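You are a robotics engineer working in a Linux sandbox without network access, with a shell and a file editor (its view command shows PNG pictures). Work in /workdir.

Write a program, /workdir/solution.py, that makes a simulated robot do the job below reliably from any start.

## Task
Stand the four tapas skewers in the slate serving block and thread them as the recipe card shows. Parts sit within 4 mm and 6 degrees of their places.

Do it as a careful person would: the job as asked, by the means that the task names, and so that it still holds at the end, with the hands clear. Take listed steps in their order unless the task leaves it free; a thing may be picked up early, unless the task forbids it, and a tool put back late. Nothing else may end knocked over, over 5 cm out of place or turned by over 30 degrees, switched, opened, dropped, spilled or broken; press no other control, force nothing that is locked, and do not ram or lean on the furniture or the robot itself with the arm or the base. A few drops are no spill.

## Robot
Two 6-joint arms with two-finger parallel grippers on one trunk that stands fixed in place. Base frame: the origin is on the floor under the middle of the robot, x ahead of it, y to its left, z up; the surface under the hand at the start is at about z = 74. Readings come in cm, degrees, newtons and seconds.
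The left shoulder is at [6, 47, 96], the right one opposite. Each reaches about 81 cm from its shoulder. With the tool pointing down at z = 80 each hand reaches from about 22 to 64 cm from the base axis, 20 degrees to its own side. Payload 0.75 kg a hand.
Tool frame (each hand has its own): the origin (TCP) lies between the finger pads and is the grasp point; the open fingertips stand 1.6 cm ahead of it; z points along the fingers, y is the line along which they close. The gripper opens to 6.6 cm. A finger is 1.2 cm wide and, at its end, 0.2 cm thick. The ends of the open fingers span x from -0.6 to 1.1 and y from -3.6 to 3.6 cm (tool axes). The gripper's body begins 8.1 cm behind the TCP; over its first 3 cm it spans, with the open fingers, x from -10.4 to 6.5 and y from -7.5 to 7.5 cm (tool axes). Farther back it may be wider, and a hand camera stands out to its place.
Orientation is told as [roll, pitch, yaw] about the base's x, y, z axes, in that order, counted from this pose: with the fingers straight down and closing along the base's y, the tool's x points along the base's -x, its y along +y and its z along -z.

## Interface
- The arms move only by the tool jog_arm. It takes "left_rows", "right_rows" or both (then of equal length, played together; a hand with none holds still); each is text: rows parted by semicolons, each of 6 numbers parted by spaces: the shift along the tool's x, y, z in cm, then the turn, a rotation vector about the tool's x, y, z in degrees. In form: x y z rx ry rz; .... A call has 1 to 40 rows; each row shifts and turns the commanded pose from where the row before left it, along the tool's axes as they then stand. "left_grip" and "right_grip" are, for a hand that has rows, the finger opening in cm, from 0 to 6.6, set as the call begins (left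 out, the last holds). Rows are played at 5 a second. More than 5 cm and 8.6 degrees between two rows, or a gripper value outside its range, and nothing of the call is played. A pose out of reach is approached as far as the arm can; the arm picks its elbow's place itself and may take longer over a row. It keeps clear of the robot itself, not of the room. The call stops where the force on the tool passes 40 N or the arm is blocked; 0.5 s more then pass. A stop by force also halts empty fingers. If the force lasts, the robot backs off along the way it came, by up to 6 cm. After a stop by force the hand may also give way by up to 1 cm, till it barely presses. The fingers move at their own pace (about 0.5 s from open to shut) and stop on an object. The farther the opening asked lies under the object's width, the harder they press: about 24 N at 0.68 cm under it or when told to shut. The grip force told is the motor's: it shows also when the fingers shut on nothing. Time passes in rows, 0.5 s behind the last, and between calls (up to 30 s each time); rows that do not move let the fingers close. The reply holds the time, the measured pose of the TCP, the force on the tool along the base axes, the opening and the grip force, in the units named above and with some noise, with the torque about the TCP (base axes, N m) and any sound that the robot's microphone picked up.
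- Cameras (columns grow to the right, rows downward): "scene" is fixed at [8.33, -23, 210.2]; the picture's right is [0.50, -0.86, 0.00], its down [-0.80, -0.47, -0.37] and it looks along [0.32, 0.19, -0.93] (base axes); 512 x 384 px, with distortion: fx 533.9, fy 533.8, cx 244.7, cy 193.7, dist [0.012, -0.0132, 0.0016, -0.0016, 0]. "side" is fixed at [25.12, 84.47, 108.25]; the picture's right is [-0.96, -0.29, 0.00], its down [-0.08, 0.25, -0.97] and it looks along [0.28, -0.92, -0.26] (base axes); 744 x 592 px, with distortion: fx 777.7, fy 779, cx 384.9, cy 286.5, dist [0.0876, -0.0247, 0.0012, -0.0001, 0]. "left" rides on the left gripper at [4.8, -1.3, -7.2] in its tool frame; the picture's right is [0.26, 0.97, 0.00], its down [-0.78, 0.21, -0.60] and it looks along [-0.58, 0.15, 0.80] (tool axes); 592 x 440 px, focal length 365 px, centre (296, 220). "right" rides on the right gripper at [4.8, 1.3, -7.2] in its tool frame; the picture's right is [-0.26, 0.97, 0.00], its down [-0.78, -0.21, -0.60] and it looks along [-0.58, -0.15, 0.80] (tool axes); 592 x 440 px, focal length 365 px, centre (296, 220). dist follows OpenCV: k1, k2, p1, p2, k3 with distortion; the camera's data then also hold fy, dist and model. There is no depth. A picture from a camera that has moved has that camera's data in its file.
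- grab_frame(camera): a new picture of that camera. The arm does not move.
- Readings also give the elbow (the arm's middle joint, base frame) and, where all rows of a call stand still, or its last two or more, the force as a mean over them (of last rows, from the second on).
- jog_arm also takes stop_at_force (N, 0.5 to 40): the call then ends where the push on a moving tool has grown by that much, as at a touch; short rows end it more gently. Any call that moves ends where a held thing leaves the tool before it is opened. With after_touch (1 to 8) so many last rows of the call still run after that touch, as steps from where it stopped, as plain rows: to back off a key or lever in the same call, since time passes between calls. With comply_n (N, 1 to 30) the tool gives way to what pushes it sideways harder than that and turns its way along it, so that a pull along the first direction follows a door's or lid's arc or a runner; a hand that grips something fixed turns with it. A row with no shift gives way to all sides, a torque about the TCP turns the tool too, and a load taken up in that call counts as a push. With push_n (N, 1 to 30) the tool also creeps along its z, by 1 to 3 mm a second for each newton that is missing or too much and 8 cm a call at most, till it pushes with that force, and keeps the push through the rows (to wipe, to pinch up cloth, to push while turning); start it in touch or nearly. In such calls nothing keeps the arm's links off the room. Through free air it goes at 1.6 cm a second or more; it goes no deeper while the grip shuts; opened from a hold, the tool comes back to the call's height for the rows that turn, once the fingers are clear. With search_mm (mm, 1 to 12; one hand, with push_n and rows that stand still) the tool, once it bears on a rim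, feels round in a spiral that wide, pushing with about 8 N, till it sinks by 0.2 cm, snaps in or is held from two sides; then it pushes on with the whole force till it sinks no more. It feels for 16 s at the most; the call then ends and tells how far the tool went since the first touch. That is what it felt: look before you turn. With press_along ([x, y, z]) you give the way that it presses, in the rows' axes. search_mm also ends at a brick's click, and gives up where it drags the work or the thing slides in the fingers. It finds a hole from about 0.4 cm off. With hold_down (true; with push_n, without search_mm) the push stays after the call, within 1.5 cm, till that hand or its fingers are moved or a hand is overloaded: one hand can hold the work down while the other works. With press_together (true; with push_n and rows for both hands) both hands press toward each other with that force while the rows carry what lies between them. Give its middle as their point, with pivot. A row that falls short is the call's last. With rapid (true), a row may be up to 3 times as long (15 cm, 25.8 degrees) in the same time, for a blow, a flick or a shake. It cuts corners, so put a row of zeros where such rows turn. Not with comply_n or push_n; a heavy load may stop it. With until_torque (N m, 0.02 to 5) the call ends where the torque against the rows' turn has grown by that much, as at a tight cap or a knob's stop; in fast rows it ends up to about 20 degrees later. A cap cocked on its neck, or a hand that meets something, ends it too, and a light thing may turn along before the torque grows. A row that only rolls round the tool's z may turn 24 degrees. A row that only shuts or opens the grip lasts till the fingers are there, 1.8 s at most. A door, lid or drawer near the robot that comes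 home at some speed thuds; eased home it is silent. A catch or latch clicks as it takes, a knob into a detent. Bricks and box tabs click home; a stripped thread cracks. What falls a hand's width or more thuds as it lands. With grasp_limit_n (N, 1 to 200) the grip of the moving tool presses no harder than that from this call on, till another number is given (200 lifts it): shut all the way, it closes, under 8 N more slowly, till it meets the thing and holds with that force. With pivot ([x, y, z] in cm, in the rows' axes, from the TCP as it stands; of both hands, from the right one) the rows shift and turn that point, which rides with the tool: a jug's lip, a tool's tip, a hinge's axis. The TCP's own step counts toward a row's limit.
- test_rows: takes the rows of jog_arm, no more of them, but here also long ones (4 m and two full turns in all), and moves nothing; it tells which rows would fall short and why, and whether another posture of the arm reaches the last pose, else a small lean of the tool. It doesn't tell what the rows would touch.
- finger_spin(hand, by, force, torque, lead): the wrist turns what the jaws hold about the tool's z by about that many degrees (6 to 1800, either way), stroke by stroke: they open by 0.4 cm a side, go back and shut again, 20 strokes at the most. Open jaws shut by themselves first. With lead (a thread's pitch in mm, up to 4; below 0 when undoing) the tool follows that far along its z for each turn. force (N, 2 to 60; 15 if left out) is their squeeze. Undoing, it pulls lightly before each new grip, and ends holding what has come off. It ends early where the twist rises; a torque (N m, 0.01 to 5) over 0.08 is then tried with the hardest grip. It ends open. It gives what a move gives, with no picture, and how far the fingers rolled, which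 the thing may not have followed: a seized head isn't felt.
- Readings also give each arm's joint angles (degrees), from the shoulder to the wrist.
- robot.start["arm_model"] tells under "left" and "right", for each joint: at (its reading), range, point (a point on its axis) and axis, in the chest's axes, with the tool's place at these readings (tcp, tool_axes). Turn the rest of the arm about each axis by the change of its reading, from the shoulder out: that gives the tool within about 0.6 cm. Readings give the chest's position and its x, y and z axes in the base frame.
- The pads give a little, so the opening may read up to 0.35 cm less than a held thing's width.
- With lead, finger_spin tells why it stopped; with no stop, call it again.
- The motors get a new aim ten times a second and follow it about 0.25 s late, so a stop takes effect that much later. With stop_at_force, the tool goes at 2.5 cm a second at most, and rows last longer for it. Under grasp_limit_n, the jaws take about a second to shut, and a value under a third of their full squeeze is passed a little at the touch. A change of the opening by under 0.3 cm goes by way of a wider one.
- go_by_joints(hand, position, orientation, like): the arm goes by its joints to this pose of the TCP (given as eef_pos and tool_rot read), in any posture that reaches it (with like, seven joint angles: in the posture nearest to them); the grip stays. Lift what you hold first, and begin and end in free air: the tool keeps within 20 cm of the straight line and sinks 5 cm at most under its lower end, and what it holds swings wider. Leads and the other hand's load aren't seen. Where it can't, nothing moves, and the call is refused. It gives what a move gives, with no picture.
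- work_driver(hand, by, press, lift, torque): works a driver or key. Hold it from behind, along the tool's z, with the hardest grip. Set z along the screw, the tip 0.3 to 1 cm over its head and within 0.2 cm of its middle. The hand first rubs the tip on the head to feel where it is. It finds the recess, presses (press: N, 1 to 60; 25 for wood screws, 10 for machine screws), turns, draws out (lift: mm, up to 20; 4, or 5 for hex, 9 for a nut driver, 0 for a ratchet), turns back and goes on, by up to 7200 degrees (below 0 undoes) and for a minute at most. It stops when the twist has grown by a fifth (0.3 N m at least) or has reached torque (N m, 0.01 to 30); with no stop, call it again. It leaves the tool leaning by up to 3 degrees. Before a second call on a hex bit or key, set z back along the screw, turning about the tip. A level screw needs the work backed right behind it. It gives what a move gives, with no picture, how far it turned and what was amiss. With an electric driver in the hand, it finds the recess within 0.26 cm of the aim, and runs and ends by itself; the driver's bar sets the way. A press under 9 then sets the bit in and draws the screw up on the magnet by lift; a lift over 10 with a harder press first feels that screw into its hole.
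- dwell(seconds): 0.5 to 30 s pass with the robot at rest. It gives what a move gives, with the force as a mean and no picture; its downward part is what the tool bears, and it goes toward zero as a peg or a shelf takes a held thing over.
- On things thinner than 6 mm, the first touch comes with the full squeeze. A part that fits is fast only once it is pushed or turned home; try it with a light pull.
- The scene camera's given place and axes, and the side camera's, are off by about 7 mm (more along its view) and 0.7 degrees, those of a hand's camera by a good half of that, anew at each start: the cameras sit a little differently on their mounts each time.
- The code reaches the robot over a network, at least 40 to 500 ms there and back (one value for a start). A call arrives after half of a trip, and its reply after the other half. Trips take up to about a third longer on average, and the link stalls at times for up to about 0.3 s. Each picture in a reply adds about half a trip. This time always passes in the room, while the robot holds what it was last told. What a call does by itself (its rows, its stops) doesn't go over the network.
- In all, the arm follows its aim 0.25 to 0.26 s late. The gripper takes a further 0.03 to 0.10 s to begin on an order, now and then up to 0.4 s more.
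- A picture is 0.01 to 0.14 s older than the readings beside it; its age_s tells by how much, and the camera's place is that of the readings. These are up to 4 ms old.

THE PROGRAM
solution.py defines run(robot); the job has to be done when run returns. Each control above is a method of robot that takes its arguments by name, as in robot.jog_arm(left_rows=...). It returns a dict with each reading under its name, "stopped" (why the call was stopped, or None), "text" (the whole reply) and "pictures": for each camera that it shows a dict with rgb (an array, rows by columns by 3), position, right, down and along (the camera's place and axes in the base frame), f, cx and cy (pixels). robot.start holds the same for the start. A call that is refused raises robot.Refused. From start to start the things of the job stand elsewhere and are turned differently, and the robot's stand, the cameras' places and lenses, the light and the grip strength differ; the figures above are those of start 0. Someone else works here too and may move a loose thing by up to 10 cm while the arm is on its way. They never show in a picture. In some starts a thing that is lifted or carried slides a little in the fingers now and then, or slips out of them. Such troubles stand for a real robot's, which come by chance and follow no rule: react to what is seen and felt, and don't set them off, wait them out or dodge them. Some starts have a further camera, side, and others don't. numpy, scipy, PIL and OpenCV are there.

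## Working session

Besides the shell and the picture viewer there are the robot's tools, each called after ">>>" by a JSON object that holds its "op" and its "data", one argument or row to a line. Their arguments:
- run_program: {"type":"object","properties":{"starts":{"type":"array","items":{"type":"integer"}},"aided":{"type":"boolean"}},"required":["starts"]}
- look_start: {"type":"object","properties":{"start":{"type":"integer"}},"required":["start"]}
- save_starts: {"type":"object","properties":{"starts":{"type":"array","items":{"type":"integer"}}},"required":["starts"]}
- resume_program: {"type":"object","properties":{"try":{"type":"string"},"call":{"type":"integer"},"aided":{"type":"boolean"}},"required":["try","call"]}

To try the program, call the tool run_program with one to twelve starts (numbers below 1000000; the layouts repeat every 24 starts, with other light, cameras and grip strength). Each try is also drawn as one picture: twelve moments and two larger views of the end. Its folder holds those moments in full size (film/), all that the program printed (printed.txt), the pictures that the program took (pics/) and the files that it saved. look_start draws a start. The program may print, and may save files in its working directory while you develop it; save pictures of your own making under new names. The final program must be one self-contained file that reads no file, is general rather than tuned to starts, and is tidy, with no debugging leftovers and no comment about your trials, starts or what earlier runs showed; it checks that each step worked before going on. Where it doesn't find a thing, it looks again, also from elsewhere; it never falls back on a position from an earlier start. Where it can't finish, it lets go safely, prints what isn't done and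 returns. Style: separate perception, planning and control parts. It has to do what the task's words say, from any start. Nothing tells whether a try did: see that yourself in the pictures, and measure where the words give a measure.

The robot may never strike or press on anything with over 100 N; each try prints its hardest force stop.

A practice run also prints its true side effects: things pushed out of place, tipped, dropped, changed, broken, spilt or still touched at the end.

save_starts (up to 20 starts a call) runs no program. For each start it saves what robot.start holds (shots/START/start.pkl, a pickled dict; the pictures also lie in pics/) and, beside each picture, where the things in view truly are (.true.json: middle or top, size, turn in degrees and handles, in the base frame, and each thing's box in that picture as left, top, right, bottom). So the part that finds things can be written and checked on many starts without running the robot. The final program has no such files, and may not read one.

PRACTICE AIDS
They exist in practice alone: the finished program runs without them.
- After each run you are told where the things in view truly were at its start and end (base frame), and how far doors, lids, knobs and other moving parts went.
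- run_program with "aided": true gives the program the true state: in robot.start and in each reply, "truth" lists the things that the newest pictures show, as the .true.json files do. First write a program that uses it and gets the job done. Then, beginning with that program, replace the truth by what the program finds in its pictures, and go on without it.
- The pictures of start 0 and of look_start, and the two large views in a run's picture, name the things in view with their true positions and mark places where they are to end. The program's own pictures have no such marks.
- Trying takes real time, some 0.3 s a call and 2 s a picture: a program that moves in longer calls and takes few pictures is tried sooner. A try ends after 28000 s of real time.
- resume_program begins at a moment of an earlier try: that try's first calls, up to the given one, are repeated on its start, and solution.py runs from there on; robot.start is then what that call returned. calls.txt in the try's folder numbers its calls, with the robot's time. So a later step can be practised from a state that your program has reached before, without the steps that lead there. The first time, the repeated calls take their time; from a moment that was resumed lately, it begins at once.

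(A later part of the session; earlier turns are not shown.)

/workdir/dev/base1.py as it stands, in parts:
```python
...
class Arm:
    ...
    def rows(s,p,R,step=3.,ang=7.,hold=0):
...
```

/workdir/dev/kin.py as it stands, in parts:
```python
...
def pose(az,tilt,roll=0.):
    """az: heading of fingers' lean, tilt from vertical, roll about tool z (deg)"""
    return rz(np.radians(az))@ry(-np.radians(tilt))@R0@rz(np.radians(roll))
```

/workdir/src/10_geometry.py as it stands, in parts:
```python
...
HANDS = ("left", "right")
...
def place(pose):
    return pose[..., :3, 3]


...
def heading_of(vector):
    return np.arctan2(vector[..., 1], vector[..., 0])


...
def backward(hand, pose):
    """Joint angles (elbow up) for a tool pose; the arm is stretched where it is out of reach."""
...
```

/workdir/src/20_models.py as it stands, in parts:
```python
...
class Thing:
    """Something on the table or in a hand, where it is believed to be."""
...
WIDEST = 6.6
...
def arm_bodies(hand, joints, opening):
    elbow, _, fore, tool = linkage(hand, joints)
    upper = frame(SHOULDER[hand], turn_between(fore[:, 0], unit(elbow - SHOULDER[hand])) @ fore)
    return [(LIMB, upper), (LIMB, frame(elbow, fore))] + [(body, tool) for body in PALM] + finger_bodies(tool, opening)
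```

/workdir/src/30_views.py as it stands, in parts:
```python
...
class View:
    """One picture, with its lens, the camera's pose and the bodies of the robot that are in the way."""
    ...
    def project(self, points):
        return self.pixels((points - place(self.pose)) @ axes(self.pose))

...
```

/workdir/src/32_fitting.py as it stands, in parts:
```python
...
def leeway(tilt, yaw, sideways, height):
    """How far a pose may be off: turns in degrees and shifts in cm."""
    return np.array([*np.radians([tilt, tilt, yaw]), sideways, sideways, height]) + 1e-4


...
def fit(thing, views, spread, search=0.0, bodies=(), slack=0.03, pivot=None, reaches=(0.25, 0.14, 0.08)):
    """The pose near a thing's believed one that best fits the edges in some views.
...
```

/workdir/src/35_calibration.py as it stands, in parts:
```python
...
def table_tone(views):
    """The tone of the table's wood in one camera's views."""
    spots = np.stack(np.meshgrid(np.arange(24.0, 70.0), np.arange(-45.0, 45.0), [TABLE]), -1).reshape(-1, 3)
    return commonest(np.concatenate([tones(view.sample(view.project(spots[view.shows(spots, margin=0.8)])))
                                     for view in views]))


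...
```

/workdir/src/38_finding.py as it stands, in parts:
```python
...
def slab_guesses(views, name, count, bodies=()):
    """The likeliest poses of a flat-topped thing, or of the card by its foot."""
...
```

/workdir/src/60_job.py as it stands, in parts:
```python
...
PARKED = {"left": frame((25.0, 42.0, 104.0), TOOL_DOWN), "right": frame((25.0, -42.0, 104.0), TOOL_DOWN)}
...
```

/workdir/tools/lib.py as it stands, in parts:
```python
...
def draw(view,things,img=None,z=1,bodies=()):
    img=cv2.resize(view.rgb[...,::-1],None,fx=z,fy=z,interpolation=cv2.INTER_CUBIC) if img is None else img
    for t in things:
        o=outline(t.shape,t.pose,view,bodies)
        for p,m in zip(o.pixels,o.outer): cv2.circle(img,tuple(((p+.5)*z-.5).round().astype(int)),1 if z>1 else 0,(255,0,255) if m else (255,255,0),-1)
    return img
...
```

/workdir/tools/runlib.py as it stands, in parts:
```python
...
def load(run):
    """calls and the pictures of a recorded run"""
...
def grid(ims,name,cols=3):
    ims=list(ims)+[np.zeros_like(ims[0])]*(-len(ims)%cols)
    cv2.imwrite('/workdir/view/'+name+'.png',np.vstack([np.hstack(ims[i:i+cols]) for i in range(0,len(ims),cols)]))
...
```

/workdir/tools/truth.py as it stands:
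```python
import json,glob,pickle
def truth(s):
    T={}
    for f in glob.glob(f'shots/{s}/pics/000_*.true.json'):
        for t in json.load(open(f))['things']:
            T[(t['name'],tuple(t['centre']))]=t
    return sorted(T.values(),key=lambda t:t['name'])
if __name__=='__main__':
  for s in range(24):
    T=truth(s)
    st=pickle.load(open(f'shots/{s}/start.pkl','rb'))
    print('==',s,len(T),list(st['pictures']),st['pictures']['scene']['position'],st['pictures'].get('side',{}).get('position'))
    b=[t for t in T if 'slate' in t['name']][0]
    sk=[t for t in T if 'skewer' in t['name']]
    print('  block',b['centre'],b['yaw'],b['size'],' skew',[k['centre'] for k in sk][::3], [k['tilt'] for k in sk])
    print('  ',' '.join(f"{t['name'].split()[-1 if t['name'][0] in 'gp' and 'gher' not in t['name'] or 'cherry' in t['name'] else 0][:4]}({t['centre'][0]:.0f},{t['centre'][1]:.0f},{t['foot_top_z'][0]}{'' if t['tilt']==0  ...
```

```bash
cd /workdir; cat tools/runlib.py tools/lib.py tools/t_scene.py tools/slabtruth.py; cat dev/limit.py; ls runs | tail -60
```

```text
from lib import *
def load(run):
    """calls and the pictures of a recorded run"""
    C=pickle.load(open(run+'/calls.pkl','rb'))
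    files=[f for f in sorted(glob.glob(run+'/pics/*.png'),key=lambda f:int(f.split('/')[-1].split('_')[0])) if '/000_' not in f]
    P=[]; last=C[0][2]
    for k,(n,kw,r) in enumerate(C):
        if k==0 or isinstance(r,str): continue
        if 'left_eef_pos' in r: last=r
        if n=='grab_frame':
            c=kw['camera']; P.append(dict(call=k,cam=c,meta=r['pictures'][c],file=files[len(P)] if len(P)<len(files) else None,r=last,truth=r.get('truth')))
            assert P[-1]['file'] is None or c in P[-1]['file'],(P[-1]['file'],c)
    return C,P
def joints_of(h,r): return backward(h,pose_from_reading(r[h+'_eef_pos'],r[h+'_tool_rot']))
def mkview(cal,p): h=p['cam']; return cal[h].view(picture(p),joints_of(h,p['r']),min(6.6,p['r'][h+'_grip_width']))
def calibrated(run,verbose=True):
    s=int(run.split('start')[1])
    if os.path.exists(run+'/calls.pkl'):
        C,P=load(run); st=C[0][2]; sel={h:[p for p in P if p['cam']==h][1:9] for h in HANDS}
    else:
        st=start(s); P=oldrun(run); sel={h:[p for p in P if p['cam']==h and p['tag'] in ('cal','')][:12] for h in HANDS}
    cal={h:Calibration(h,inverse(pose_from_reading(st[h+'_eef_pos'],st[h+'_tool_rot']))@camera_pose(st['pictures'][h]),View(start(0)['pictures'][h])) for h in HANDS}
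    views={h:[mkview(cal,p) for p in sel[h]] for h in HANDS}
    T=truethings(truth(s%24)); b=[x for x in T if x.name=='block'][0]; true=b.pose.copy(); t=time.time()
    q=calibrate(cal,b,views); off=b.pose@inverse(true)
    if verbose:
        print(run,q,'blk err',twist_of(inverse(true)@b.pose),'%.1f s'%(time.time()-t))
        for h in HANDS: e=cal[h].errors; print('  ',np.degrees(e[:6]),np.degrees(e[6:10]),e[10:13],np.degrees(e[13:16]),e[16:])
    for x in T:
        if x is not b: x.pose=off@x.pose
    return cal,b,T,P,off
def surveyed(run):
    cal,b,T,P,off=calibrated(run,False); V=[]
    for p in P:
        if p['cam'] in HANDS:
            v=mkview(cal,p); o=[h for h in HANDS if h!=p['cam']][0]; v.screens+=arm_bodies(o,joints_of(o,p['r']),6.6); V.append(v)
    p=P[0]; sc=View(picture(p)); sc.screens=[x for h in HANDS for x in arm_bodies(h,joints_of(h,p['r']),6.6)]; sc.wood=table_tone([sc])
    return cal,b,T,V,sc
RUNS=[f'runs/010_start{s}' for s in (1,2,6,11,13,14,15,16,19,21,22,23)]
class Replay:
    def __init__(s,run):
        s.run=run='/workdir/runs/'+run; s.C,s.P=load(run); st=s.C[0][2]; s.by={p['call']:p for p in s.P}
        s.cal={h:Calibration(h,inverse(pose_from_reading(st[h+'_eef_pos'],st[h+'_tool_rot']))@camera_pose(st['pictures'][h]),View(dict(st['pictures'][h],rgb=np.zeros((440,592,3),np.uint8)))) for h in HANDS}
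        s.states=sorted(int(f[-8:-4]) for f in glob.glob(run+'/state_*.pkl')); s.table(0)
    def table(s,call):
        n=max([k for k in s.states if k<=call] or s.states[:1]); d=s.state=pickle.load(open(s.run+'/state_%04d.pkl'%n,'rb'))
        for h in HANDS: s.cal[h].errors=d['errors'][h]; s.cal[h].wood=d['wood'][h]
        t=Table([Thing(*x) for x in d['slabs']]); t.unsure=set(); t.loose=[Thing(*x) for x in d['loose']]; t.stacks=[[Thing(*x) for x in k] for k in d['stacks']]
        return t
    def view(s,call): return mkview(s.cal,s.by[call])
    def pics(s,a,b): return [k for k in s.by if a<=k<=b]
    def show(s,calls,name,cols=3,z=0.7):
        ims=[]
        for k in calls:
            im=cv2.resize(cv2.imread(s.by[k]['file']),(int(592*z),int(440*z)),interpolation=cv2.INTER_AREA); cv2.putText(im,str(k),(4,16),0,.6,(0,255,255),2); ims.append(im)
        grid(ims,name,cols)
def grid(ims,name,cols=3):
    ims=list(ims)+[np.zeros_like(ims[0])]*(-len(ims)%cols)
    cv2.imwrite('/workdir/view/'+name+'.png',np.vstack([np.hstack(ims[i:i+cols]) for i in range(0,len(ims),cols)]))
def commands(C):
    """per jog call: dict(call,hand,cmds (rows x6), q0, q1, t0,t1, force)"""
    cmd={h:None for h in HANDS}; out=[]; last=C[0][2]
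    for k,(n,kw,r) in enumerate(C):
        if k==0 or isinstance(r,str) or 'left_eef_pos' not in r: continue
        if n=='go_by_joints': cmd[kw['hand']]=pose_from_reading(kw['position'],kw['orientation'])
        if n=='jog_arm':
            h='left' if 'left_rows' in kw else 'right'
            if cmd[h] is not None:
                before=backward(h,cmd[h]); P=[]
                for row in kw[h+'_rows'].split(';'):
                    v=np.array(row.split(),float); cmd[h]=cmd[h]@frame(v[:3],turn(np.radians(v[3:]))); P.append(cmd[h])
                out.append(dict(call=k,hand=h,c0=before,cmds=backward(h,np.array(P)),q0=joints_of(h,last),q1=joints_of(h,r),t0=last['clock'],t1=r['clock'],force=r[h+'_force'],stopped=r['stopped'],w=r[h+'_grip_width']))
                if r['stopped']: cmd[h]=None
        last=r
    return out
def views(R,a,b):
    V=[]
    for k in R.pics(a,b):
        p=R.by[k]
        if p['cam'] not in HANDS: continue
        v=R.view(k); o=[h for h in HANDS if h!=p['cam']][0]; v.screens+=arm_bodies(o,joints_of(o,p['r']),6.6); v.k=k; V.append(v)
    return V
import glob,sys,pickle,json,time,os
sys.path.insert(0,'/workdir/tools')
for _f in sorted(glob.glob('/workdir/src/*.py')): exec(compile(open(_f).read(),_f,'exec'))
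from mont import mont
from truth import truth
np.set_printoptions(precision=2,suppress=True,linewidth=200)
def start(s): return pickle.load(open(f'/workdir/shots/{s}/start.pkl','rb'))
def oldrun(run):
    L=pickle.load(open(run+'/log.pkl','rb')); out=[]
    files=[f for f in sorted(glob.glob(run+'/pics/*.png')) if '/000_' not in f]
    for e in L:
        if e['kind']!='pic': continue
        for c,cam in e['r']['cams'].items():
            out.append(dict(cam=c,tag=e['tag'],r=e['r'],file=files[len(out)],meta=cam))
    return out
def picture(p): return dict(p['meta'],rgb=cv2.imread(p['file'])[...,::-1])
def draw(view,things,img=None,z=1,bodies=()):
    img=cv2.resize(view.rgb[...,::-1],None,fx=z,fy=z,interpolation=cv2.INTER_CUBIC) if img is None else img
    for t in things:
        o=outline(t.shape,t.pose,view,bodies)
        for p,m in zip(o.pixels,o.outer): cv2.circle(img,tuple(((p+.5)*z-.5).round().astype(int)),1 if z>1 else 0,(255,0,255) if m else (255,255,0),-1)
    return img
def crop(view,t,r=2.6,size=200,mark=True,bodies=(),centre=None):
    c=place(t.pose) if centre is None else centre; u=view.project(c[None])[0]; k=size/(2*r*view.scale(c))
    M=np.array([[k,0,size/2-k*u[0]],[0,k,size/2-k*u[1]]]); img=cv2.warpAffine(view.rgb[...,::-1].copy(),M,(size,size),flags=cv2.INTER_CUBIC)
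    if mark:
        o=outline(t.shape,t.pose,view,bodies)
        for p,m in zip(o.pixels,o.outer): cv2.circle(img,tuple((M@np.r_[p,1]).round().astype(int)),0 if size<250 else 1,(255,0,255) if m else (255,255,0),-1)
    return img
SHORT={'slate serving block':'block','tapas skewer':'skewer','chorizo slice':'chorizo','manchego cube':'manchego','green olive':'olive','gherkin chunk':'gherkin','pearl onion':'onion','cherry tomato':'tomato'}
def truethings(T):
    out=[]
    for t in T:
        n=SHORT[t['name']]; c=np.array(t['centre'],float)
        if n=='block': c[2]-=1.7
        if n=='skewer': c[2]-=3.1
        th=Thing(n,frame(c,about(2,np.radians(t['yaw'])))); th.tilt=t['tilt']; out.append(th)
    return out
from lib import *
for s in range(24):
    st=start(s); v=View(st['pictures']['scene']); v.wood=table_tone([v]); t=time.time()
    b=[x for x in truethings(truth(s)) if x.name=='block'][0]; sk=np.mean([place(x.pose) for x in truethings(truth(s)) if x.name=='skewer'],0)
    p,m=find_slab([v],'block')[0]; r,mr=find_slab([v],'rack')[0]; c,mc=find_slab([v],'card')[0]; B=find_slab([v],'board',3)
    print(s,v.wood,'blk',(place(p)-place(b.pose))[:2],'%.0f %.2f'%((np.degrees(heading_of(p[:3,0])-heading_of(b.pose[:3,0]))+90)%180-90,m),'rack',(place(r)-sk)[:2],'%.2f'%mr,'card',place(c)[:2],'%.0f %.2f'%(np.degrees(heading_of(c[:3,0])),mc),'boards',[round(float(x[1]),2) for x in B],'%.1f'%(time.time()-t))
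from runlib import *
out={}
for d in sorted(glob.glob('/workdir/runs/02[12]_start*')):
    s=int(d.split('start')[1])%24; f=sorted(glob.glob(d+'/state_*.pkl'))[0]; st=pickle.load(open(f,'rb'))
    out[s]=st['slabs']; print(s,' '.join('%s(%.0f,%.0f,%.0f)'%(n,*place(p)[:2],np.degrees(heading_of(p[:3,0]))) for n,p in st['slabs']))
pickle.dump(out,open('/workdir/tools/slabtruth.pkl','wb'))

def hooks(START, wrap, note, WP):
    class Enough(Exception): pass
    def check(*a, **k):
        if len(WP[0].robot.calls) > {31219: 300}.get(START, 5000): raise Enough()
    wrap(Job, 'step', before=check)
    wrap(Table, 'update', after=lambda r, s, v: note('slabs', [(t.name, place(t.pose), round(np.degrees(heading_of(t.pose[:3, 0]))), t in s.unsure) for t in s.slabs]))
018_start36
018_start39
019_start24
019_start29
019_start36
019_start38
020_start24
020_start29
020_start36
020_start39
021_start72
021_start73
021_start74
021_start75
021_start76
021_start77
021_start78
021_start79
021_start80
021_start81
021_start82
021_start83
022_start84
022_start85
022_start86
022_start87
022_start88
022_start89
022_start90
022_start91
022_start92
022_start93
022_start94
022_start95
023_start1008
023_start10161
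023_start11074
023_start12227
023_start2137
023_start3050
023_start4203
023_start5116
023_start6029
023_start7182
023_start8095
023_start9008
024_start14412
024_start16813
024_start19214
024_start21615
024_start24016
024_start26417
024_start28818
024_start31219
024_start33620
024_start36021
024_start38422
024_start40823
025_start31219
025_start33620
```

```bash
cd /workdir; ls runs/024_start31219/pics | head; cat runs/024_start31219/pics/001_scene.json 2>/dev/null | head -30; ls runs | wc -l; ls runs | cut -d_ -f1 | uniq -c; cat src/35_calibration.py | sed -n 1,141p
```

```text
000_left.json
000_left.png
000_right.json
000_right.png
000_scene.json
000_scene.png
000_side.json
000_side.png
006_scene.json
006_scene.png
110
      1 002
      1 004
      3 005
      1 006
      1 007
      2 009
     12 010
      1 011
      3 012
      3 013
      1 014
      2 015
      5 016
     12 017
      4 018
      4 019
      4 020
     12 021
     12 022
     12 023
     12 024
      2 025


# =============================================================================
# Perception: where the tools and their cameras truly are
# =============================================================================

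class Calibration:
    """How an arm's readings relate to the true poses of its tool and its camera.

    The errors are six joint offsets, the give of four joints under the arm's weight, a shift of the
    shoulder, and a turn and a shift of the camera on its mount.
    """

    SPREAD = np.concatenate([np.radians([0.8] * 3 + [2.5] * 3 + [0.6] * 4), [0.3] * 3,
                             np.radians([0.35] * 3), [0.25, 0.25, 0.7]])
    MOUNT = slice(13, 19)

    def __init__(self, hand, nominal_mount, lens):
        self.hand, self.nominal_mount, self.lens = hand, nominal_mount, lens
        self.errors = np.zeros(len(self.SPREAD))
        self.wood = np.zeros(3, np.float32)

    def deflection(self, joints, errors):
        give = np.zeros(errors.shape[:-1] + (6,))
        give[..., 1:5] = errors[..., 6:10]
        return errors[..., :6] + give * gravity_load(self.hand, joints)

    def tool(self, joints, errors=None):
        errors = self.errors if errors is None else errors
        return shifted(forward(self.hand, joints + self.deflection(joints, errors)), errors[..., 10:13])

    def mount(self, errors=None):
        return self.nominal_mount @ nudge((self.errors if errors is None else errors)[..., self.MOUNT])

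    def joints_for(self, tool):
        """The joint readings at which the tool truly has a pose."""
        true = backward(self.hand, shifted(tool, -self.errors[10:13]))
        return true - self.deflection(true - self.errors[:6], self.errors)

    def span(self, tool):
        """How far the wrist is from the shoulder at a tool pose."""
        return np.linalg.norm(wrist_offset(self.hand, shifted(tool, -self.errors[10:13])), axis=-1)

    def view(self, picture, joints, opening):
        view = View(picture)
        view.joints, view.opening = joints, opening
        return self.situate(view)

    def situate(self, view):
        """Puts a view of this hand's camera where it truly was."""
        view.tool, view.wood = self.tool(view.joints), self.wood
        view.pose, view.screens = view.tool @ self.mount(), finger_bodies(view.tool, view.opening)
        return view


def table_tone(views):
    """The tone of the table's wood in one camera's views."""
    spots = np.stack(np.meshgrid(np.arange(24.0, 70.0), np.arange(-45.0, 45.0), [TABLE]), -1).reshape(-1, 3)
    return commonest(np.concatenate([tones(view.sample(view.project(spots[view.shows(spots, margin=0.8)])))
                                     for view in views]))


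def sight_fingers(calibration, views):
    """Finds the fingers' outline, which stays put while the table moves behind it, and fits the mount to it."""
    view = views[0]
    steady = np.percentile([other.rgb[..., 0] for other in views], 75, axis=0).astype(np.float32)
    stretches = [(np.linspace(start, end, count), np.tile(np.subtract(end, start), (count, 1)),
                  np.tile(outward, (count, 1))) for start, end, outward, count in FINGER_OUTLINE]
    points, tangents, outward = (np.concatenate(column) for column in zip(*stretches))
    fingers = finger_frames(view.opening)
    points = np.concatenate([carry(finger, points) for finger in fingers])
    tangents, outward = (np.concatenate([ways @ axes(finger) for finger in fingers]) for ways in (tangents, outward))
    errors, sighting = np.zeros(6), None
    for reach in (45, 25, 10, 5, 3):
        seen_from = inverse(calibration.nominal_mount @ nudge(errors))
        local = carry(seen_from, points)
        across = np.cross(tangents @ axes(seen_from).T, local)
        normals = unit(across[:, :2] * np.sign(np.sum(across * (outward @ axes(seen_from).T), 1))[:, None])
        offsets = np.arange(-reach - 2.0, reach + 2.1, 0.25)
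        pixels = view.pixels(local)[:, None] + offsets[:, None] * normals[:, None]
        profile = view.sample(pixels, steady)
        rise = (profile[:, 8:] - profile[:, :-8]) * (profile[:, :-8] < 0.6 * np.median(steady[:120]))
        rise = cv2.GaussianBlur(rise * view.within(pixels[:, 4:-4]), (9, 1), 2.0)
        found = pixels[np.arange(len(points)), rise.argmax(1) + 4]
        sighting = Sighting(points, found, normals, 1.0 * (rise.max(1) > 12.0))
        errors = settle(lambda trial: misses(view, inverse(calibration.nominal_mount @ nudge(trial)), sighting),
                        errors, Calibration.SPREAD[Calibration.MOUNT], 0.2 * sighting.weights, max(0.5, reach / 6), 6)
    calibration.errors[Calibration.MOUNT] = errors
    return sighting


def flat_nudge(values):
    """The frame for a shift along the table and a turn about the vertical."""
    return frame(values * [1.0, 1.0, 0.0], about(2, values[..., 2]))


def adjust(calibrations, block, views, fingers, sightings, softness):
    """Fits the arms' errors and the block's pose to the sightings of the block and of the fingers."""
    count, origin = len(Calibration.SPREAD), block.pose

    def residuals(trial):
        pose, rows = origin @ flat_nudge(trial[:, :3]), []
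        for number, hand in enumerate(HANDS):
            errors = trial[:, 3 + number * count:][:, :count]
            mount = calibrations[hand].mount(errors)
            rows.append(misses(views[hand][0], inverse(mount), fingers[hand]))
            for view, sighting in sightings[hand]:
                camera = calibrations[hand].tool(view.joints, errors) @ mount
                rows.append(misses(view, inverse(camera) @ pose, sighting))
        return np.concatenate(rows, -1)

    weights = np.concatenate([part for hand in HANDS for part in
                              [3.0 * fingers[hand].weights] + [sighting.weights for _, sighting in sightings[hand]]])
    start = np.concatenate([np.zeros(3)] + [calibrations[hand].errors for hand in HANDS])
    spread = np.concatenate([[3.0, 3.0, 0.1], Calibration.SPREAD, Calibration.SPREAD])
    values = settle(residuals, start, spread, 0.1 * weights, softness, 5)
    block.pose = origin @ flat_nudge(values[:3])
    for number, hand in enumerate(HANDS):
        calibrations[hand].errors = values[3 + number * count:][:count]
        for view in views[hand]:
            calibrations[hand].situate(view)


def calibrate(calibrations, block, views):
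    """Calibrates both arms on their views of the block. Returns the share of its edges that fit, by hand."""
    fingers = {}
    for hand in HANDS:
        calibrations[hand].errors[:] = 0.0
        calibrations[hand].wood = table_tone(views[hand])
        fingers[hand] = sight_fingers(calibrations[hand], views[hand])
        for view in views[hand]:
            calibrations[hand].situate(view)
    for search, reach in ((70, 12), (30, 8), (0, 6), (0, 3), (0, 2)):
        sightings = {hand: [] for hand in HANDS}
        for hand, view in ((hand, view) for hand in HANDS for view in views[hand]):
            lines = outline(block.shape, block.pose, view)
            if len(lines.points) > 30:
                shift = best_shift(view, block, lines, search) if search else (0.0, 0.0)
                sightings[hand].append((view, sight_edges(view, lines, reach, shift)))
        adjust(calibrations, block, views, fingers, sightings, reach / 4)
    return {hand: np.median([agreement(block, view) for view in views[hand]]) for hand in HANDS}
```

```bash
cd /workdir; cat src/42_looks.py src/40_room.py
```

```text
# =============================================================================
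# Planning: where to look from
# =============================================================================

def lookouts(calibration, room, random):
    """Random tool poses high over the table from which the hand's camera looks down."""
    side = np.sign(SHOULDER[calibration.hand][1])
    joints = np.radians(random.uniform([-35, -25, -55, -45, 45, -160], [70, 55, 45, 45, 115, 160], (9000, 6)))
    tools = calibration.tool(joints * [-side, 1, 1, 1, 1, 1])
    x, y, z = place(tools).T
    tools = tools[(x > 24.0) & (x < 72.0) & (side * y > -14.0) & (side * y < 62.0) & (z > 93.0) & (z < 108.0)
                  & ((tools @ calibration.mount())[:, 2, 2] < -0.62) & (tools[:, 2, 2] < -0.6)]
    tools = tools[np.isfinite(strain(calibration, tools))]
    return tools[room.clearance(calibration.hand, shifted(tools, -2.0 * UP), WIDEST) >= AMPLE]


def prospects(calibration, tools, points, opening=WIDEST, load=None):
    """For each tool pose and point, how well the camera would see it: 0 if not at all, else its pixels to the cm."""
    lens, mount = calibration.lens, calibration.mount()
    local = carry(inverse(tools @ mount), points)
    seen = lens.within(lens.pixels(local), 15.0)
    for body, pose in finger_bodies(np.eye(4), opening) + (load.bodies() if load else []):
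        camera = inverse(pose) @ mount
        seen[seen] = ~body.cuts(place(camera), carry(camera, local[seen]), 0.2)
    return seen * lens.focal[0] / np.linalg.norm(local, axis=-1)


def in_order(calibration, tools, start):
    """Tool poses ordered so that each is near the one before."""
    joints, left, ordered = [calibration.joints_for(tool) for tool in tools], list(range(len(tools))), []
    while left:
        ordered.append(min(left, key=lambda index: np.abs((joints[index] - start) * [2, 2, 2, 1, 1, 1]).max()))
        start = joints[ordered[-1]]
        left.remove(ordered[-1])
    return [tools[index] for index in ordered]


def calibration_poses(calibration, room, block, random, count=8):
    """Tool poses that show the block from postures as unlike each other as can be."""
    tools = lookouts(calibration, room, random)
    seen = prospects(calibration, tools, carry(block.pose, block.shape.skin[::6]))
    merit = np.mean(np.minimum(seen, 11.0), 1)
    tools = tools[merit >= min(0.8 * merit.max(), np.sort(merit)[-5 * count])]
    joints = calibration.joints_for(tools) * [2.0, 2.0, 1.5, 1.5, 1.5, 0.8]
    chosen = [int(np.argmin(np.linalg.norm(joints - joints.mean(0), axis=1)))]
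    while len(chosen) < count:
        chosen.append(int(np.linalg.norm(joints[:, None] - joints[chosen], axis=2).min(1).argmax()))
    return list(tools[chosen])


def worth(calibration, tools, points):
    """From 0 to 1 for each tool pose and point: whether the camera would see it steeply and from near."""
    steep = unit(place(tools @ calibration.mount())[:, None] - points)[..., 2]
    return np.clip(prospects(calibration, tools, points) / 4.0 - 1.5, 0.0, 1.0) * np.clip(4.0 * steep - 2.0, 0.0, 1.0)


def covering_poses(calibrations, room, points, wanted, random):
    """For each hand, tool poses that between them show each point as often as is wanted."""
    options = {hand: lookouts(calibrations[hand], room, random) for hand in HANDS}
    worths = np.concatenate([worth(calibrations[hand], options[hand], points) for hand in HANDS])
    eyes = np.concatenate([place(options[hand] @ calibrations[hand].mount()) for hand in HANDS])
    options, chosen = [(hand, tool) for hand in HANDS for tool in options[hand]], {hand: [] for hand in HANDS}
    while True:
        gains = np.minimum(worths, wanted).sum(1)
        best = gains.argmax()
        if gains[best] < max(0.3, 0.025 * len(points)):
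            return chosen
        chosen[options[best][0]].append(options[best][1])
        wanted = np.maximum(wanted - worths[best], 0.0)
        worths[np.linalg.norm(eyes - eyes[best], axis=1) < 8.0] = 0.0


def vantage(calibration, room, tool, points, opening, load, apart_from, random):
    """A free tool pose near another that shows some points well, and from other sides than some eyes do."""
    offsets = random.uniform([-6.0, -6.0, 0.0], [6.0, 6.0, 7.0], (500, 3)) - 3.0 * tool[:3, 2] * [1.0, 1.0, 0.0]
    turns = random.normal(0.0, 0.16, (500, 3))
    tools = frame(place(tool) + offsets, turn(turns) @ axes(tool))
    merit = (np.minimum(prospects(calibration, tools, points, opening, load), 22.0).mean(1) / 4.0
             - 0.3 * strain(calibration, tools) - 0.08 * np.linalg.norm(offsets, axis=1) - np.linalg.norm(turns, axis=1))
    sights = unit(place(tools @ calibration.mount()) - points.mean(0))
    if len(apart_from):
        parallax = np.linalg.norm(sights[:, None] - unit(np.array(apart_from) - points.mean(0)), axis=2).min(1)
        merit += 6.0 * np.minimum(parallax, 0.45)
    best = np.argsort(-merit)[:min(80, np.isfinite(merit).sum())]
    if len(best):
        best = best[room.clearance(calibration.hand, tools[best], opening, load) > 1.6]
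    return tools[best[0]] if len(best) else None


def spots_around(spot, radius):
    spots = GRID[::5, ::5][on_worktop(GRID[::5, ::5])] + (TABLE + 1.0) * UP
    return spots[np.linalg.norm((spots - spot)[:, :2], axis=1) < radius]


# =============================================================================
# Planning: reach, clearance and routes
# =============================================================================

LOWEST_JOINTS = np.radians([-130.0, -55.0, -70.0, -130.0, 10.0, -168.0])
HIGHEST_JOINTS = np.radians([130.0, 69.6, 78.0, 130.0, 122.0, 168.0])
# How readily each joint takes part in a fine move; the fewer joints move, the less their friction spoils it.
MOBILITY = np.array([1.0, 1000.0, 0.04, 0.04, 1.0, 0.0])
SHOULDER_JOINT = np.eye(6)[1]
LONGEST_SPAN = 60.0
AMPLE = 2.5
PALM_POINTS = np.concatenate([body.corners for body in PALM])


def strain(calibration, tools):
    """A cost for each tool pose that grows toward the limits of the arm, and is infinite beyond them."""
    joints, span = calibration.joints_for(tools), calibration.span(tools)
    _, shoulder, _, forearm, pitch, roll = np.moveaxis(np.degrees(joints), -1, 0)
    cost = (excess(span - 56.0, 3.0) + excess(shoulder - 63.0, 4.0) + excess(32.0 - pitch, 10.0)
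            + excess(pitch - 108.0, 10.0) + (forearm / 70.0) ** 2 + (roll / 170.0) ** 2)
    within = np.all((joints > LOWEST_JOINTS) & (joints < HIGHEST_JOINTS), -1) & (span < LONGEST_SPAN)
    return np.where(within, cost, np.inf)


def hand_distance(points, openings):
    """The distance of points, given in the tool's frame, from the hand."""
    folded = points.copy()
    folded[:, 1] = np.abs(folded[:, 1]) - openings / 2
    return np.min([body.distance(folded) for body in FINGER_BODIES] + [body.distance(points) - 0.1 for body in PALM], 0)


class Room:
    """What a hand has to keep clear of: some things, and all that is below a floor."""

    def __init__(self, things, floor=TABLE):
        self.floor = floor
        self.skin = np.concatenate([carry(thing.pose, thing.shape.skin) for thing in things])
        self.tree = KDTree(self.skin)
        self.slabs = [(thing.shape.parts[0], inverse(thing.pose)) for thing in things if thing.name in SLABS]
        self.slabs.append((PEDESTAL, np.eye(4)))

    def above_slabs(self, points):
        return np.min([points[..., 2] - self.floor] + [body.distance(carry(back, points.reshape(-1, 3))).reshape(
            points.shape[:-1]) for body, back in self.slabs], 0)

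    def clearance(self, hand, tools, opening, load=None):
        """The gap, up to an ample one, that each tool pose leaves; the load is a thing posed in the tool's frame."""
        openings = np.broadcast_to(opening, len(tools))
        finger = FINGER + np.multiply.outer(openings / 2, [0.0, 1.0, 0.0])[:, None]
        fingers = np.concatenate([finger, finger * [1.0, -1.0, 1.0]], 1)
        tips = np.where(fingers[..., 2] > 0.0, 4.0, 1.0)
        gaps = np.minimum((self.above_slabs(carry(tools, fingers)) * tips).min(1),
                          self.above_slabs(carry(tools, PALM_POINTS)).min(1) - 0.1)
        for first in range(0, len(tools), 100):
            batch = slice(first, first + 100)
            gaps[batch] = np.minimum(gaps[batch], self.skin_gaps(hand, tools[batch], openings[batch]))
        if load is not None:
            beads = carry(tools @ load.pose, load.shape.beads[:, :3])
            near = self.tree.query(beads, distance_upper_bound=6.0)[0]
            gaps = np.minimum(gaps, (np.minimum(near, self.above_slabs(beads)) - load.shape.beads[:, 3]).min(1))
        return np.minimum(gaps, AMPLE)

    def skin_gaps(self, hand, tools, openings):
        gaps = np.full(len(tools), AMPLE)
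        wrists = place(tools) - HAND_LENGTH * tools[:, :3, 2]
        middles = 0.5 * (wrists + place(tools))
        skin = self.skin[np.all((self.skin > middles.min(0) - 16.0) & (self.skin < middles.max(0) + 16.0), 1)]
        which, point = np.nonzero(np.sum(skin * skin, 1) - 2 * middles @ skin.T < 16.0**2 - np.sum(middles**2, 1)[:, None])
        local = np.einsum("ni,nij->nj", skin[point] - place(tools)[which], axes(tools)[which])
        near = (local[:, 2] < 1.7 + AMPLE) & ((local[:, 2] < -6.8 + AMPLE) | (np.abs(local[:, 0]) < 2.7 + AMPLE))
        np.minimum.at(gaps, which[near], hand_distance(local[near], openings[which[near]]))
        tall = self.skin[self.skin[:, 2] > TABLE + 8.0][::3]
        if len(tall):
            forearms = linkage(hand, backward(hand, tools))[0] - wrists
            offsets = tall - wrists[:, None]
            along = np.clip(np.einsum("mni,mi->mn", offsets, forearms) / FOREARM**2, 0.0, 1.0)
            gaps = np.minimum(gaps, np.linalg.norm(offsets - along[..., None] * forearms[:, None], axis=2).min(1) - 4.5)
        return gaps


def raised(hand, tool, height):
    """A tool pose lifted to a height, and drawn toward the shoulder as far as that takes."""
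    tool = shifted(tool, max(0.0, height - place(tool)[2]) * UP)
    wrist = wrist_offset(hand, tool)
    beyond = np.linalg.norm(wrist[:2]) - np.sqrt((LONGEST_SPAN - 1.5) ** 2 - wrist[2] ** 2)
    return shifted(tool, -max(0.0, beyond) * unit(wrist * [1.0, 1.0, 0.0]))


def straight(calibration, start, end, step):
    """Joint readings along the straight way between two tool poses, about a step apart."""
    distance, angle = gap(start, end)
    count = int(np.ceil(max(distance, 30.0 * angle, 1e-3) / step))
    return calibration.joints_for(between(start, end, np.arange(1, count + 1) / count))


def swing(calibration, start, end, step):
    """Joint readings that change evenly between two tool poses."""
    first, last = calibration.joints_for(start), calibration.joints_for(end)
    count = int(np.ceil(max(gap(start, end)[0], 30.0 * np.abs(last - first).max(), 1e-3) / step))
    return np.linspace(first, last, count + 1)[1:]


def creeping(calibration, joints, point, target):
    """Joint readings near others that have a point of the tool at a target; the shoulder sees to the height."""
    for _ in range(2):
        probes = carry(calibration.tool(joints + 1e-4 * np.eye(7, 6, -1)), point[None])[:, 0]
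        slopes = (probes[1:] - probes[0]) / 1e-4
        weighted = MOBILITY[:, None] * slopes
        joints = joints + weighted @ np.linalg.solve(slopes.T @ weighted, target - probes[0])
    return joints


def sinking(calibration, joints, point, height):
    """Joint readings to which the shoulder alone leads, with a point of the tool at a height."""
    for _ in range(2):
        here, lower = carry(calibration.tool(joints + np.outer([0.0, 1e-4], SHOULDER_JOINT)), point[None])[:, 0, 2]
        joints = joints + SHOULDER_JOINT * 1e-4 * (height - here) / (lower - here)
    return joints


def route(calibration, room, start, goal, opening, load=None):
    """Joint readings on a way to a goal that passes over whatever lies between; None if there is none."""
    hand, best = calibration.hand, (np.inf, None)
    for height in (0.0, 83.0, 88.0, 93.0, 97.0, 102.0, 108.0):
        over = [raised(hand, tool, height) if place(tool)[2] < height else tool for tool in (start, goal)]
        joints = np.concatenate([straight(calibration, start, over[0], 1.0), swing(calibration, *over, 1.0),
                                 straight(calibration, over[1], goal, 1.0)])
        tools = calibration.tool(joints)
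        gaps = room.clearance(hand, tools, opening, load)
        gone = np.linalg.norm(place(tools)[:, None] - [place(start), place(goal)], axis=2)
        lack = np.max(np.minimum(AMPLE - 0.3, np.min(0.8 * gaps[[0, -1]] + 0.1 * gone, 1)) - gaps)
        if np.all((joints > LOWEST_JOINTS - 0.05) & (joints < HIGHEST_JOINTS + 0.05)) and lack < best[0]:
            best = (lack, joints if gaps.min() >= min(0.0, gaps[0] - 0.1) else None)
        if best[0] <= 0.0:
            break
    return best[1]
```

```bash
cd /workdir; cat runs/024_start31219/pics/006_scene.json; cat > tools/scenes.py <<'EOF'
from runlib import *
SLAB=pickle.load(open('/workdir/tools/slabtruth.pkl','rb'))
def scenes(pattern='/workdir/runs/0[12]*_start*'):
    for d in sorted(glob.glob(pattern)):
        f=[x for x in sorted(glob.glob(d+'/pics/*_scene.png')) if '/000_' not in x]
        if not f: continue
        meta=json.load(open(f[0][:-4]+'.json'))
        v=View(dict(meta,rgb=cv2.imread(f[0])[...,::-1]))
        v.screens=[b for h in HANDS for b in arm_bodies(h,backward(h,PARKED[h]),WIDEST)]
        v.wood=table_tone([v]); s=int(d.split('start')[1])
        yield d.split('/')[-1],s,v,[Thing(n,p) for n,p in SLAB[s%24]]
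EOF
cat > tools/_a.py <<'EOF'
from scenes import *
for name,s,v,T in scenes('/workdir/runs/024_start31219'):
    print(name,v.wood)
    im=draw(v,T,z=2)
    G=[Thing('card',p) for p in slab_guesses([v],'card',4)]
    for g in G: print(place(g.pose),np.degrees(heading_of(g.pose[:3,0])))
    cv2.imwrite('/workdir/view/a.png',im)
EOF
./py tools/_a.py
```

```text
{"position": [78.97, 9.65, 175.66], "right": [-0.2441, 0.9697, 0.0], "down": [0.9122, 0.2296, -0.3393], "along": [-0.329, -0.0828, -0.9407], "f": 449.1, "cx": 244.7, "cy": 193.7, "fy": 449.0, "dist": [0.012, -0.0132, 0.0016, -0.0016, 0], "model": "radial", "age_s": 0.047}024_start31219 [4.71 0.21 0.35]
[45.  10.5 74. ] 5.000000000000001
[72.5 10.5 74. ] -6.9999999999999964
[45.  20.5 74. ] 5.000000000000001
[46.  -3.5 74. ] -1.0000000000000013
```

View /workdir/view/a.png

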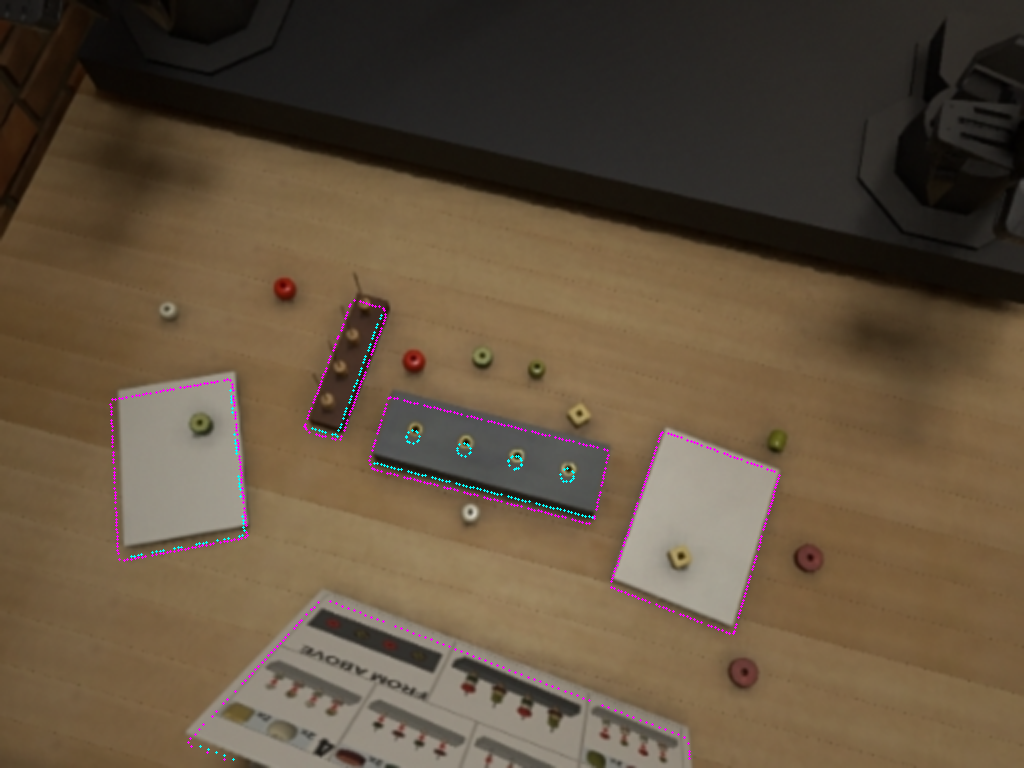

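```bash
cd /workdir; cat > tools/_a.py <<'EOF'
from scenes import *
import sys
part=int(sys.argv[1]); seen=set(); rows=[]
for k,(name,s,v,T) in enumerate(scenes()):
    if s in seen: continue
    seen.add(s)
    if len(seen)%2!=part: continue
    line=name
    for n,c in (('block',3),('rack',3),('board',4),('card',4)):
        G=[Thing(n,p) for p in slab_guesses([v],n,c)]
        out=[]
        for g in G:
            t=min((x for x in T if x.name==n),key=lambda x:np.linalg.norm(place(x.pose)-place(g.pose)))
            d=np.linalg.norm(place(t.pose)-place(g.pose)); a=(np.degrees(heading_of(t.pose[:3,0])-heading_of(g.pose[:3,0]))+90)%180-90
            f=fit(g,[v],leeway(0,4,1.5,0),2.0,reaches=(1.0,0.5,0.25))
            ok=d<5 and abs(a)<12
            out.append('%s%.2f/%.2f'%('*' if ok else ' ',f.edges,f.colour)+(('(%.0f,%.0f)'%(d,a)) if ok and (d>2.5 or abs(a)>5) else ''))
            rows.append((s,n,len(out)-1,ok,d,a,f.edges,f.colour))
        line+=' | '+n[:2]+' '+' '.join(out)
    print(line,flush=True)
pickle.dump(rows,open('/workdir/view/rows%d.pkl'%part,'wb'))
EOF
(./py tools/_a.py 0 > view/a0.txt 2>&1 &) ; ./py tools/_a.py 1 > view/a1.txt 2>&1; sleep 5; wc -l view/a0.txt view/a1.txt; head -12 view/a1.txt
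```

```text
   39 view/a0.txt
   39 view/a1.txt
   78 total
010_start1 | bl *0.88/0.90  0.51/0.55  0.59/0.74 | ra *0.89/0.37  0.52/0.18  0.48/0.24 | bo *0.66/0.94 *0.76/0.95  0.49/0.73  0.62/0.87 | ca *0.87/0.98  0.52/0.57  0.54/0.59  0.43/0.48
010_start13 | bl *0.96/0.89  0.53/0.64  0.46/0.46 | ra *0.96/0.33  0.59/0.21  0.53/0.21 | bo *0.68/0.98 *0.60/0.94  0.46/0.59  0.33/0.78 | ca *0.79/0.99  0.55/0.75  0.58/0.63  0.26/0.39
010_start15 | bl *0.91/0.89(3,-0)  0.52/0.51  0.29/0.96 | ra *0.93/0.20  0.47/0.12  0.23/0.08 | bo *0.79/0.96(3,0) *0.82/0.95(3,1)  0.46/0.78  0.32/0.19 | ca *0.62/0.96(3,0)  0.44/0.56  0.46/0.60  0.39/0.50
010_start19 | bl *0.69/0.95  0.65/0.66  0.34/0.63 | ra *0.90/0.36  0.49/0.17  0.50/0.20 | bo *0.77/0.95 *0.60/0.95  0.35/0.34  0.28/0.21 | ca *0.93/0.96(4,1)  0.28/0.44  0.38/0.41  0.56/0.63
010_start21 | bl *0.93/0.94  0.48/0.63  0.51/0.48 | ra *0.73/0.28  0.34/0.11  0.37/0.13 | bo *0.69/0.91 *0.86/0.87  0.41/0.50  0.38/0.72 | ca *0.72/0.92  0.48/0.70  0.33/0.52  0.37/0.53
010_start23 | bl *0.73/0.92  0.40/0.62  0.32/0.59 | ra *0.95/0.17  0.43/0.09  0.39/0.09 | bo *0.64/0.97 *0.69/0.91  0.15/0.35  0.31/0.36 | ca *0.73/0.99(3,-0)  0.20/0.40  0.34/0.52  0.51/0.80
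012_start20 | bl *0.96/0.90  0.49/0.55  0.42/0.55 | ra *0.93/0.17  0.43/0.10  0.49/0.10 | bo *0.75/0.89 *0.76/0.93  0.14/0.33  0.17/0.28 | ca *0.73/0.98  0.55/0.79  0.49/0.77  0.20/0.38
012_start7 | bl *0.90/0.93  0.46/0.61  0.41/0.73 | ra *0.78/0.43(3,1)  0.35/0.21  0.42/0.21 | bo *0.69/0.93 *0.82/0.96  0.24/0.27  0.34/0.64 | ca *0.83/0.96(3,-0)  0.49/0.57  0.22/0.22  0.50/0.63
016_start4 | bl *0.88/0.94  0.54/0.63  0.48/0.57 | ra *0.91/0.11  0.40/0.07  0.46/0.06 | bo *0.66/0.93 *0.83/0.95  0.57/0.87  0.39/0.46 | ca *0.83/0.95  0.57/0.64  0.53/0.68  0.38/0.35
017_start24 | bl *0.91/0.93  0.36/0.63  0.33/0.47 | ra *0.88/0.32  0.43/0.19  0.57/0.14 | bo *0.82/0.96 *0.74/0.93  0.22/0.27  0.22/0.33 | ca *0.71/0.94  0.41/0.51  0.49/0.59  0.30/0.41
017_start26 | bl *0.91/0.90  0.42/0.56  0.55/0.82 | ra *0.87/0.21  0.42/0.09  0.57/0.10 | bo *0.77/0.98 *0.88/0.98  0.30/0.28  0.70/0.79 | ca *0.74/0.99(3,0)  0.55/0.69  0.44/0.57  0.27/0.36
017_start30 | bl *0.93/0.95  0.47/0.57  0.44/0.60 | ra *0.92/0.27  0.43/0.12  0.60/0.13 | bo *0.83/0.96 *0.87/0.96  0.16/0.34  0.54/0.72 | ca *0.84/0.97  0.53/0.60  0.52/0.57  0.39/0.52
```

```bash
cd /workdir; cat > tools/_b.py <<'EOF'
import pickle,numpy as np
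R=pickle.load(open('/workdir/view/rows0.pkl','rb'))+pickle.load(open('/workdir/view/rows1.pkl','rb'))
for n,c in (('block',1),('rack',1),('board',2),('card',1)):
    S=sorted({r[0] for r in R}); bad=[]; m=[]; badfit=[]
    for s in S:
        r=[x for x in R if x[0]==s and x[1]==n]
        if not all(x[3] for x in r[:c]): bad.append(s)
        k=lambda x:x[6]*(x[7] if n!='rack' else 1)
        good=[k(x) for x in r if x[3]]; wrong=[k(x) for x in r if not x[3]]
        if len(good)<c: print('  missing',n,s); continue
        m.append((round(sorted(good)[-c]-max(wrong,default=0),2),s))
    print(n,len(S),'first wrong',bad,'margins',sorted(m)[:8])
    print('   worst errors',sorted([(round(x[4],1),round(x[5]),x[0]) for x in R if x[1]==n and x[3]])[-5:])
EOF
./py tools/_b.py; grep -h 31219 view/a0.txt view/a1.txt
```

```text
block 78 first wrong [] margins [(np.float64(0.21), 16813), (np.float64(0.23), 19), (np.float64(0.26), 90), (np.float64(0.26), 26417), (np.float64(0.3), 6), (np.float64(0.33), 39), (np.float64(0.34), 2137), (np.float64(0.34), 3050)]
   worst errors [(np.float64(2.4), 1, 16), (np.float64(2.4), 2, 10161), (np.float64(2.6), 0, 15), (np.float64(2.6), 0, 75), (np.float64(3.3), -2, 86)]
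rack 78 first wrong [] margins [(np.float64(0.11), 86), (np.float64(0.21), 1008), (np.float64(0.22), 85), (np.float64(0.23), 89), (np.float64(0.24), 37), (np.float64(0.27), 16), (np.float64(0.28), 40823), (np.float64(0.29), 87)]
   worst errors [(np.float64(2.5), 2, 38), (np.float64(2.6), 2, 86), (np.float64(2.8), 0, 75), (np.float64(2.9), 1, 7), (np.float64(3.2), 2, 19214)]
  missing board 90
  missing board 95
  missing board 28818
board 78 first wrong [90, 95, 28818] margins [(np.float64(-0.09), 11074), (np.float64(0.02), 40823), (np.float64(0.05), 84), (np.float64(0.07), 8095), (np.float64(0.07), 12227), (np.float64(0.08), 1), (np.float64(0.08), 25), (np.float64(0.08), 39)]
   worst errors [(np.float64(2.7), 0, 86), (np.float64(2.8), 0, 38), (np.float64(2.8), 0, 39), (np.float64(2.9), -1, 78), (np.float64(3.5), 0, 19214)]
card 78 first wrong [31219] margins [(np.float64(0.22), 31), (np.float64(0.24), 6), (np.float64(0.26), 37), (np.float64(0.28), 73), (np.float64(0.28), 80), (np.float64(0.29), 20), (np.float64(0.29), 25), (np.float64(0.29), 95)]
   worst errors [(np.float64(3.0), 0, 26), (np.float64(3.1), 2, 74), (np.float64(3.2), -1, 16), (np.float64(3.3), 1, 86), (np.float64(3.6), 1, 19)]
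024_start31219 | bl *0.86/0.81  0.47/0.54  0.33/0.37 | ra *0.91/0.19  0.50/0.09  0.46/0.10 | bo *0.72/0.97 *0.66/0.98  0.39/0.50  0.35/0.75 | ca  0.30/0.52 *0.86/0.98  0.25/0.41  0.36/0.57
```

```bash
cd /workdir; grep -h -E "start(90|95|28818|11074|40823) " view/a0.txt view/a1.txt; cat > tools/_b.py <<'EOF'
from scenes import *
ims=[]
for name,s,v,T in scenes():
    if s not in (90,95,28818,11074): continue
    G=[Thing('board',p) for p in slab_guesses([v],'board',4)]
    im=draw(v,[t for t in T if t.name=='board'])
    for k,g in enumerate(G):
        u=v.project(place(g.pose)[None])[0]; cv2.putText(im,str(k),tuple(u.astype(int)),0,.6,(0,0,255),2)
    cv2.putText(im,name,(4,16),0,.5,(0,255,255),1); ims.append(im)
grid(ims,'a',2)
EOF
./py tools/_b.py
```

```text
022_start95 | bl *0.84/0.94  0.49/0.52  0.48/0.65 | ra *0.91/0.49  0.44/0.22  0.49/0.26 | bo *0.65/0.90  0.27/0.35  0.17/0.32  0.56/0.82 | ca *0.68/0.92  0.49/0.65  0.52/0.66  0.20/0.26
024_start40823 | bl *0.92/0.91  0.50/0.54  0.55/0.29 | ra *0.81/0.07  0.36/0.05  0.53/0.04 | bo *0.82/0.97 *0.57/0.91  0.55/0.91  0.40/0.49 | ca *0.81/0.97  0.54/0.71  0.47/0.63  0.21/0.44
022_start90 | bl *0.94/0.59  0.75/0.27  0.69/0.43 | ra *0.89/0.34  0.47/0.17  0.52/0.17 | bo *0.79/0.87  0.32/0.50  0.22/0.27  0.37/0.59 | ca *0.87/0.85  0.54/0.51  0.57/0.63  0.51/0.35
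023_start11074 | bl *0.86/0.92  0.43/0.67  0.41/0.50 | ra *0.95/0.28  0.38/0.11  0.56/0.15 | bo *0.52/0.89 *0.46/0.86  0.56/0.89  0.16/0.32 | ca *0.78/0.97  0.58/0.63  0.51/0.62  0.38/0.50
024_start28818 | bl *0.87/0.79  0.53/0.51  0.49/0.64 | ra *0.91/0.33  0.55/0.23  0.50/0.16 | bo *0.77/0.86  0.44/0.51  0.18/0.29  0.38/0.65 | ca *0.73/0.86  0.51/0.50  0.45/0.55  0.51/0.40
```

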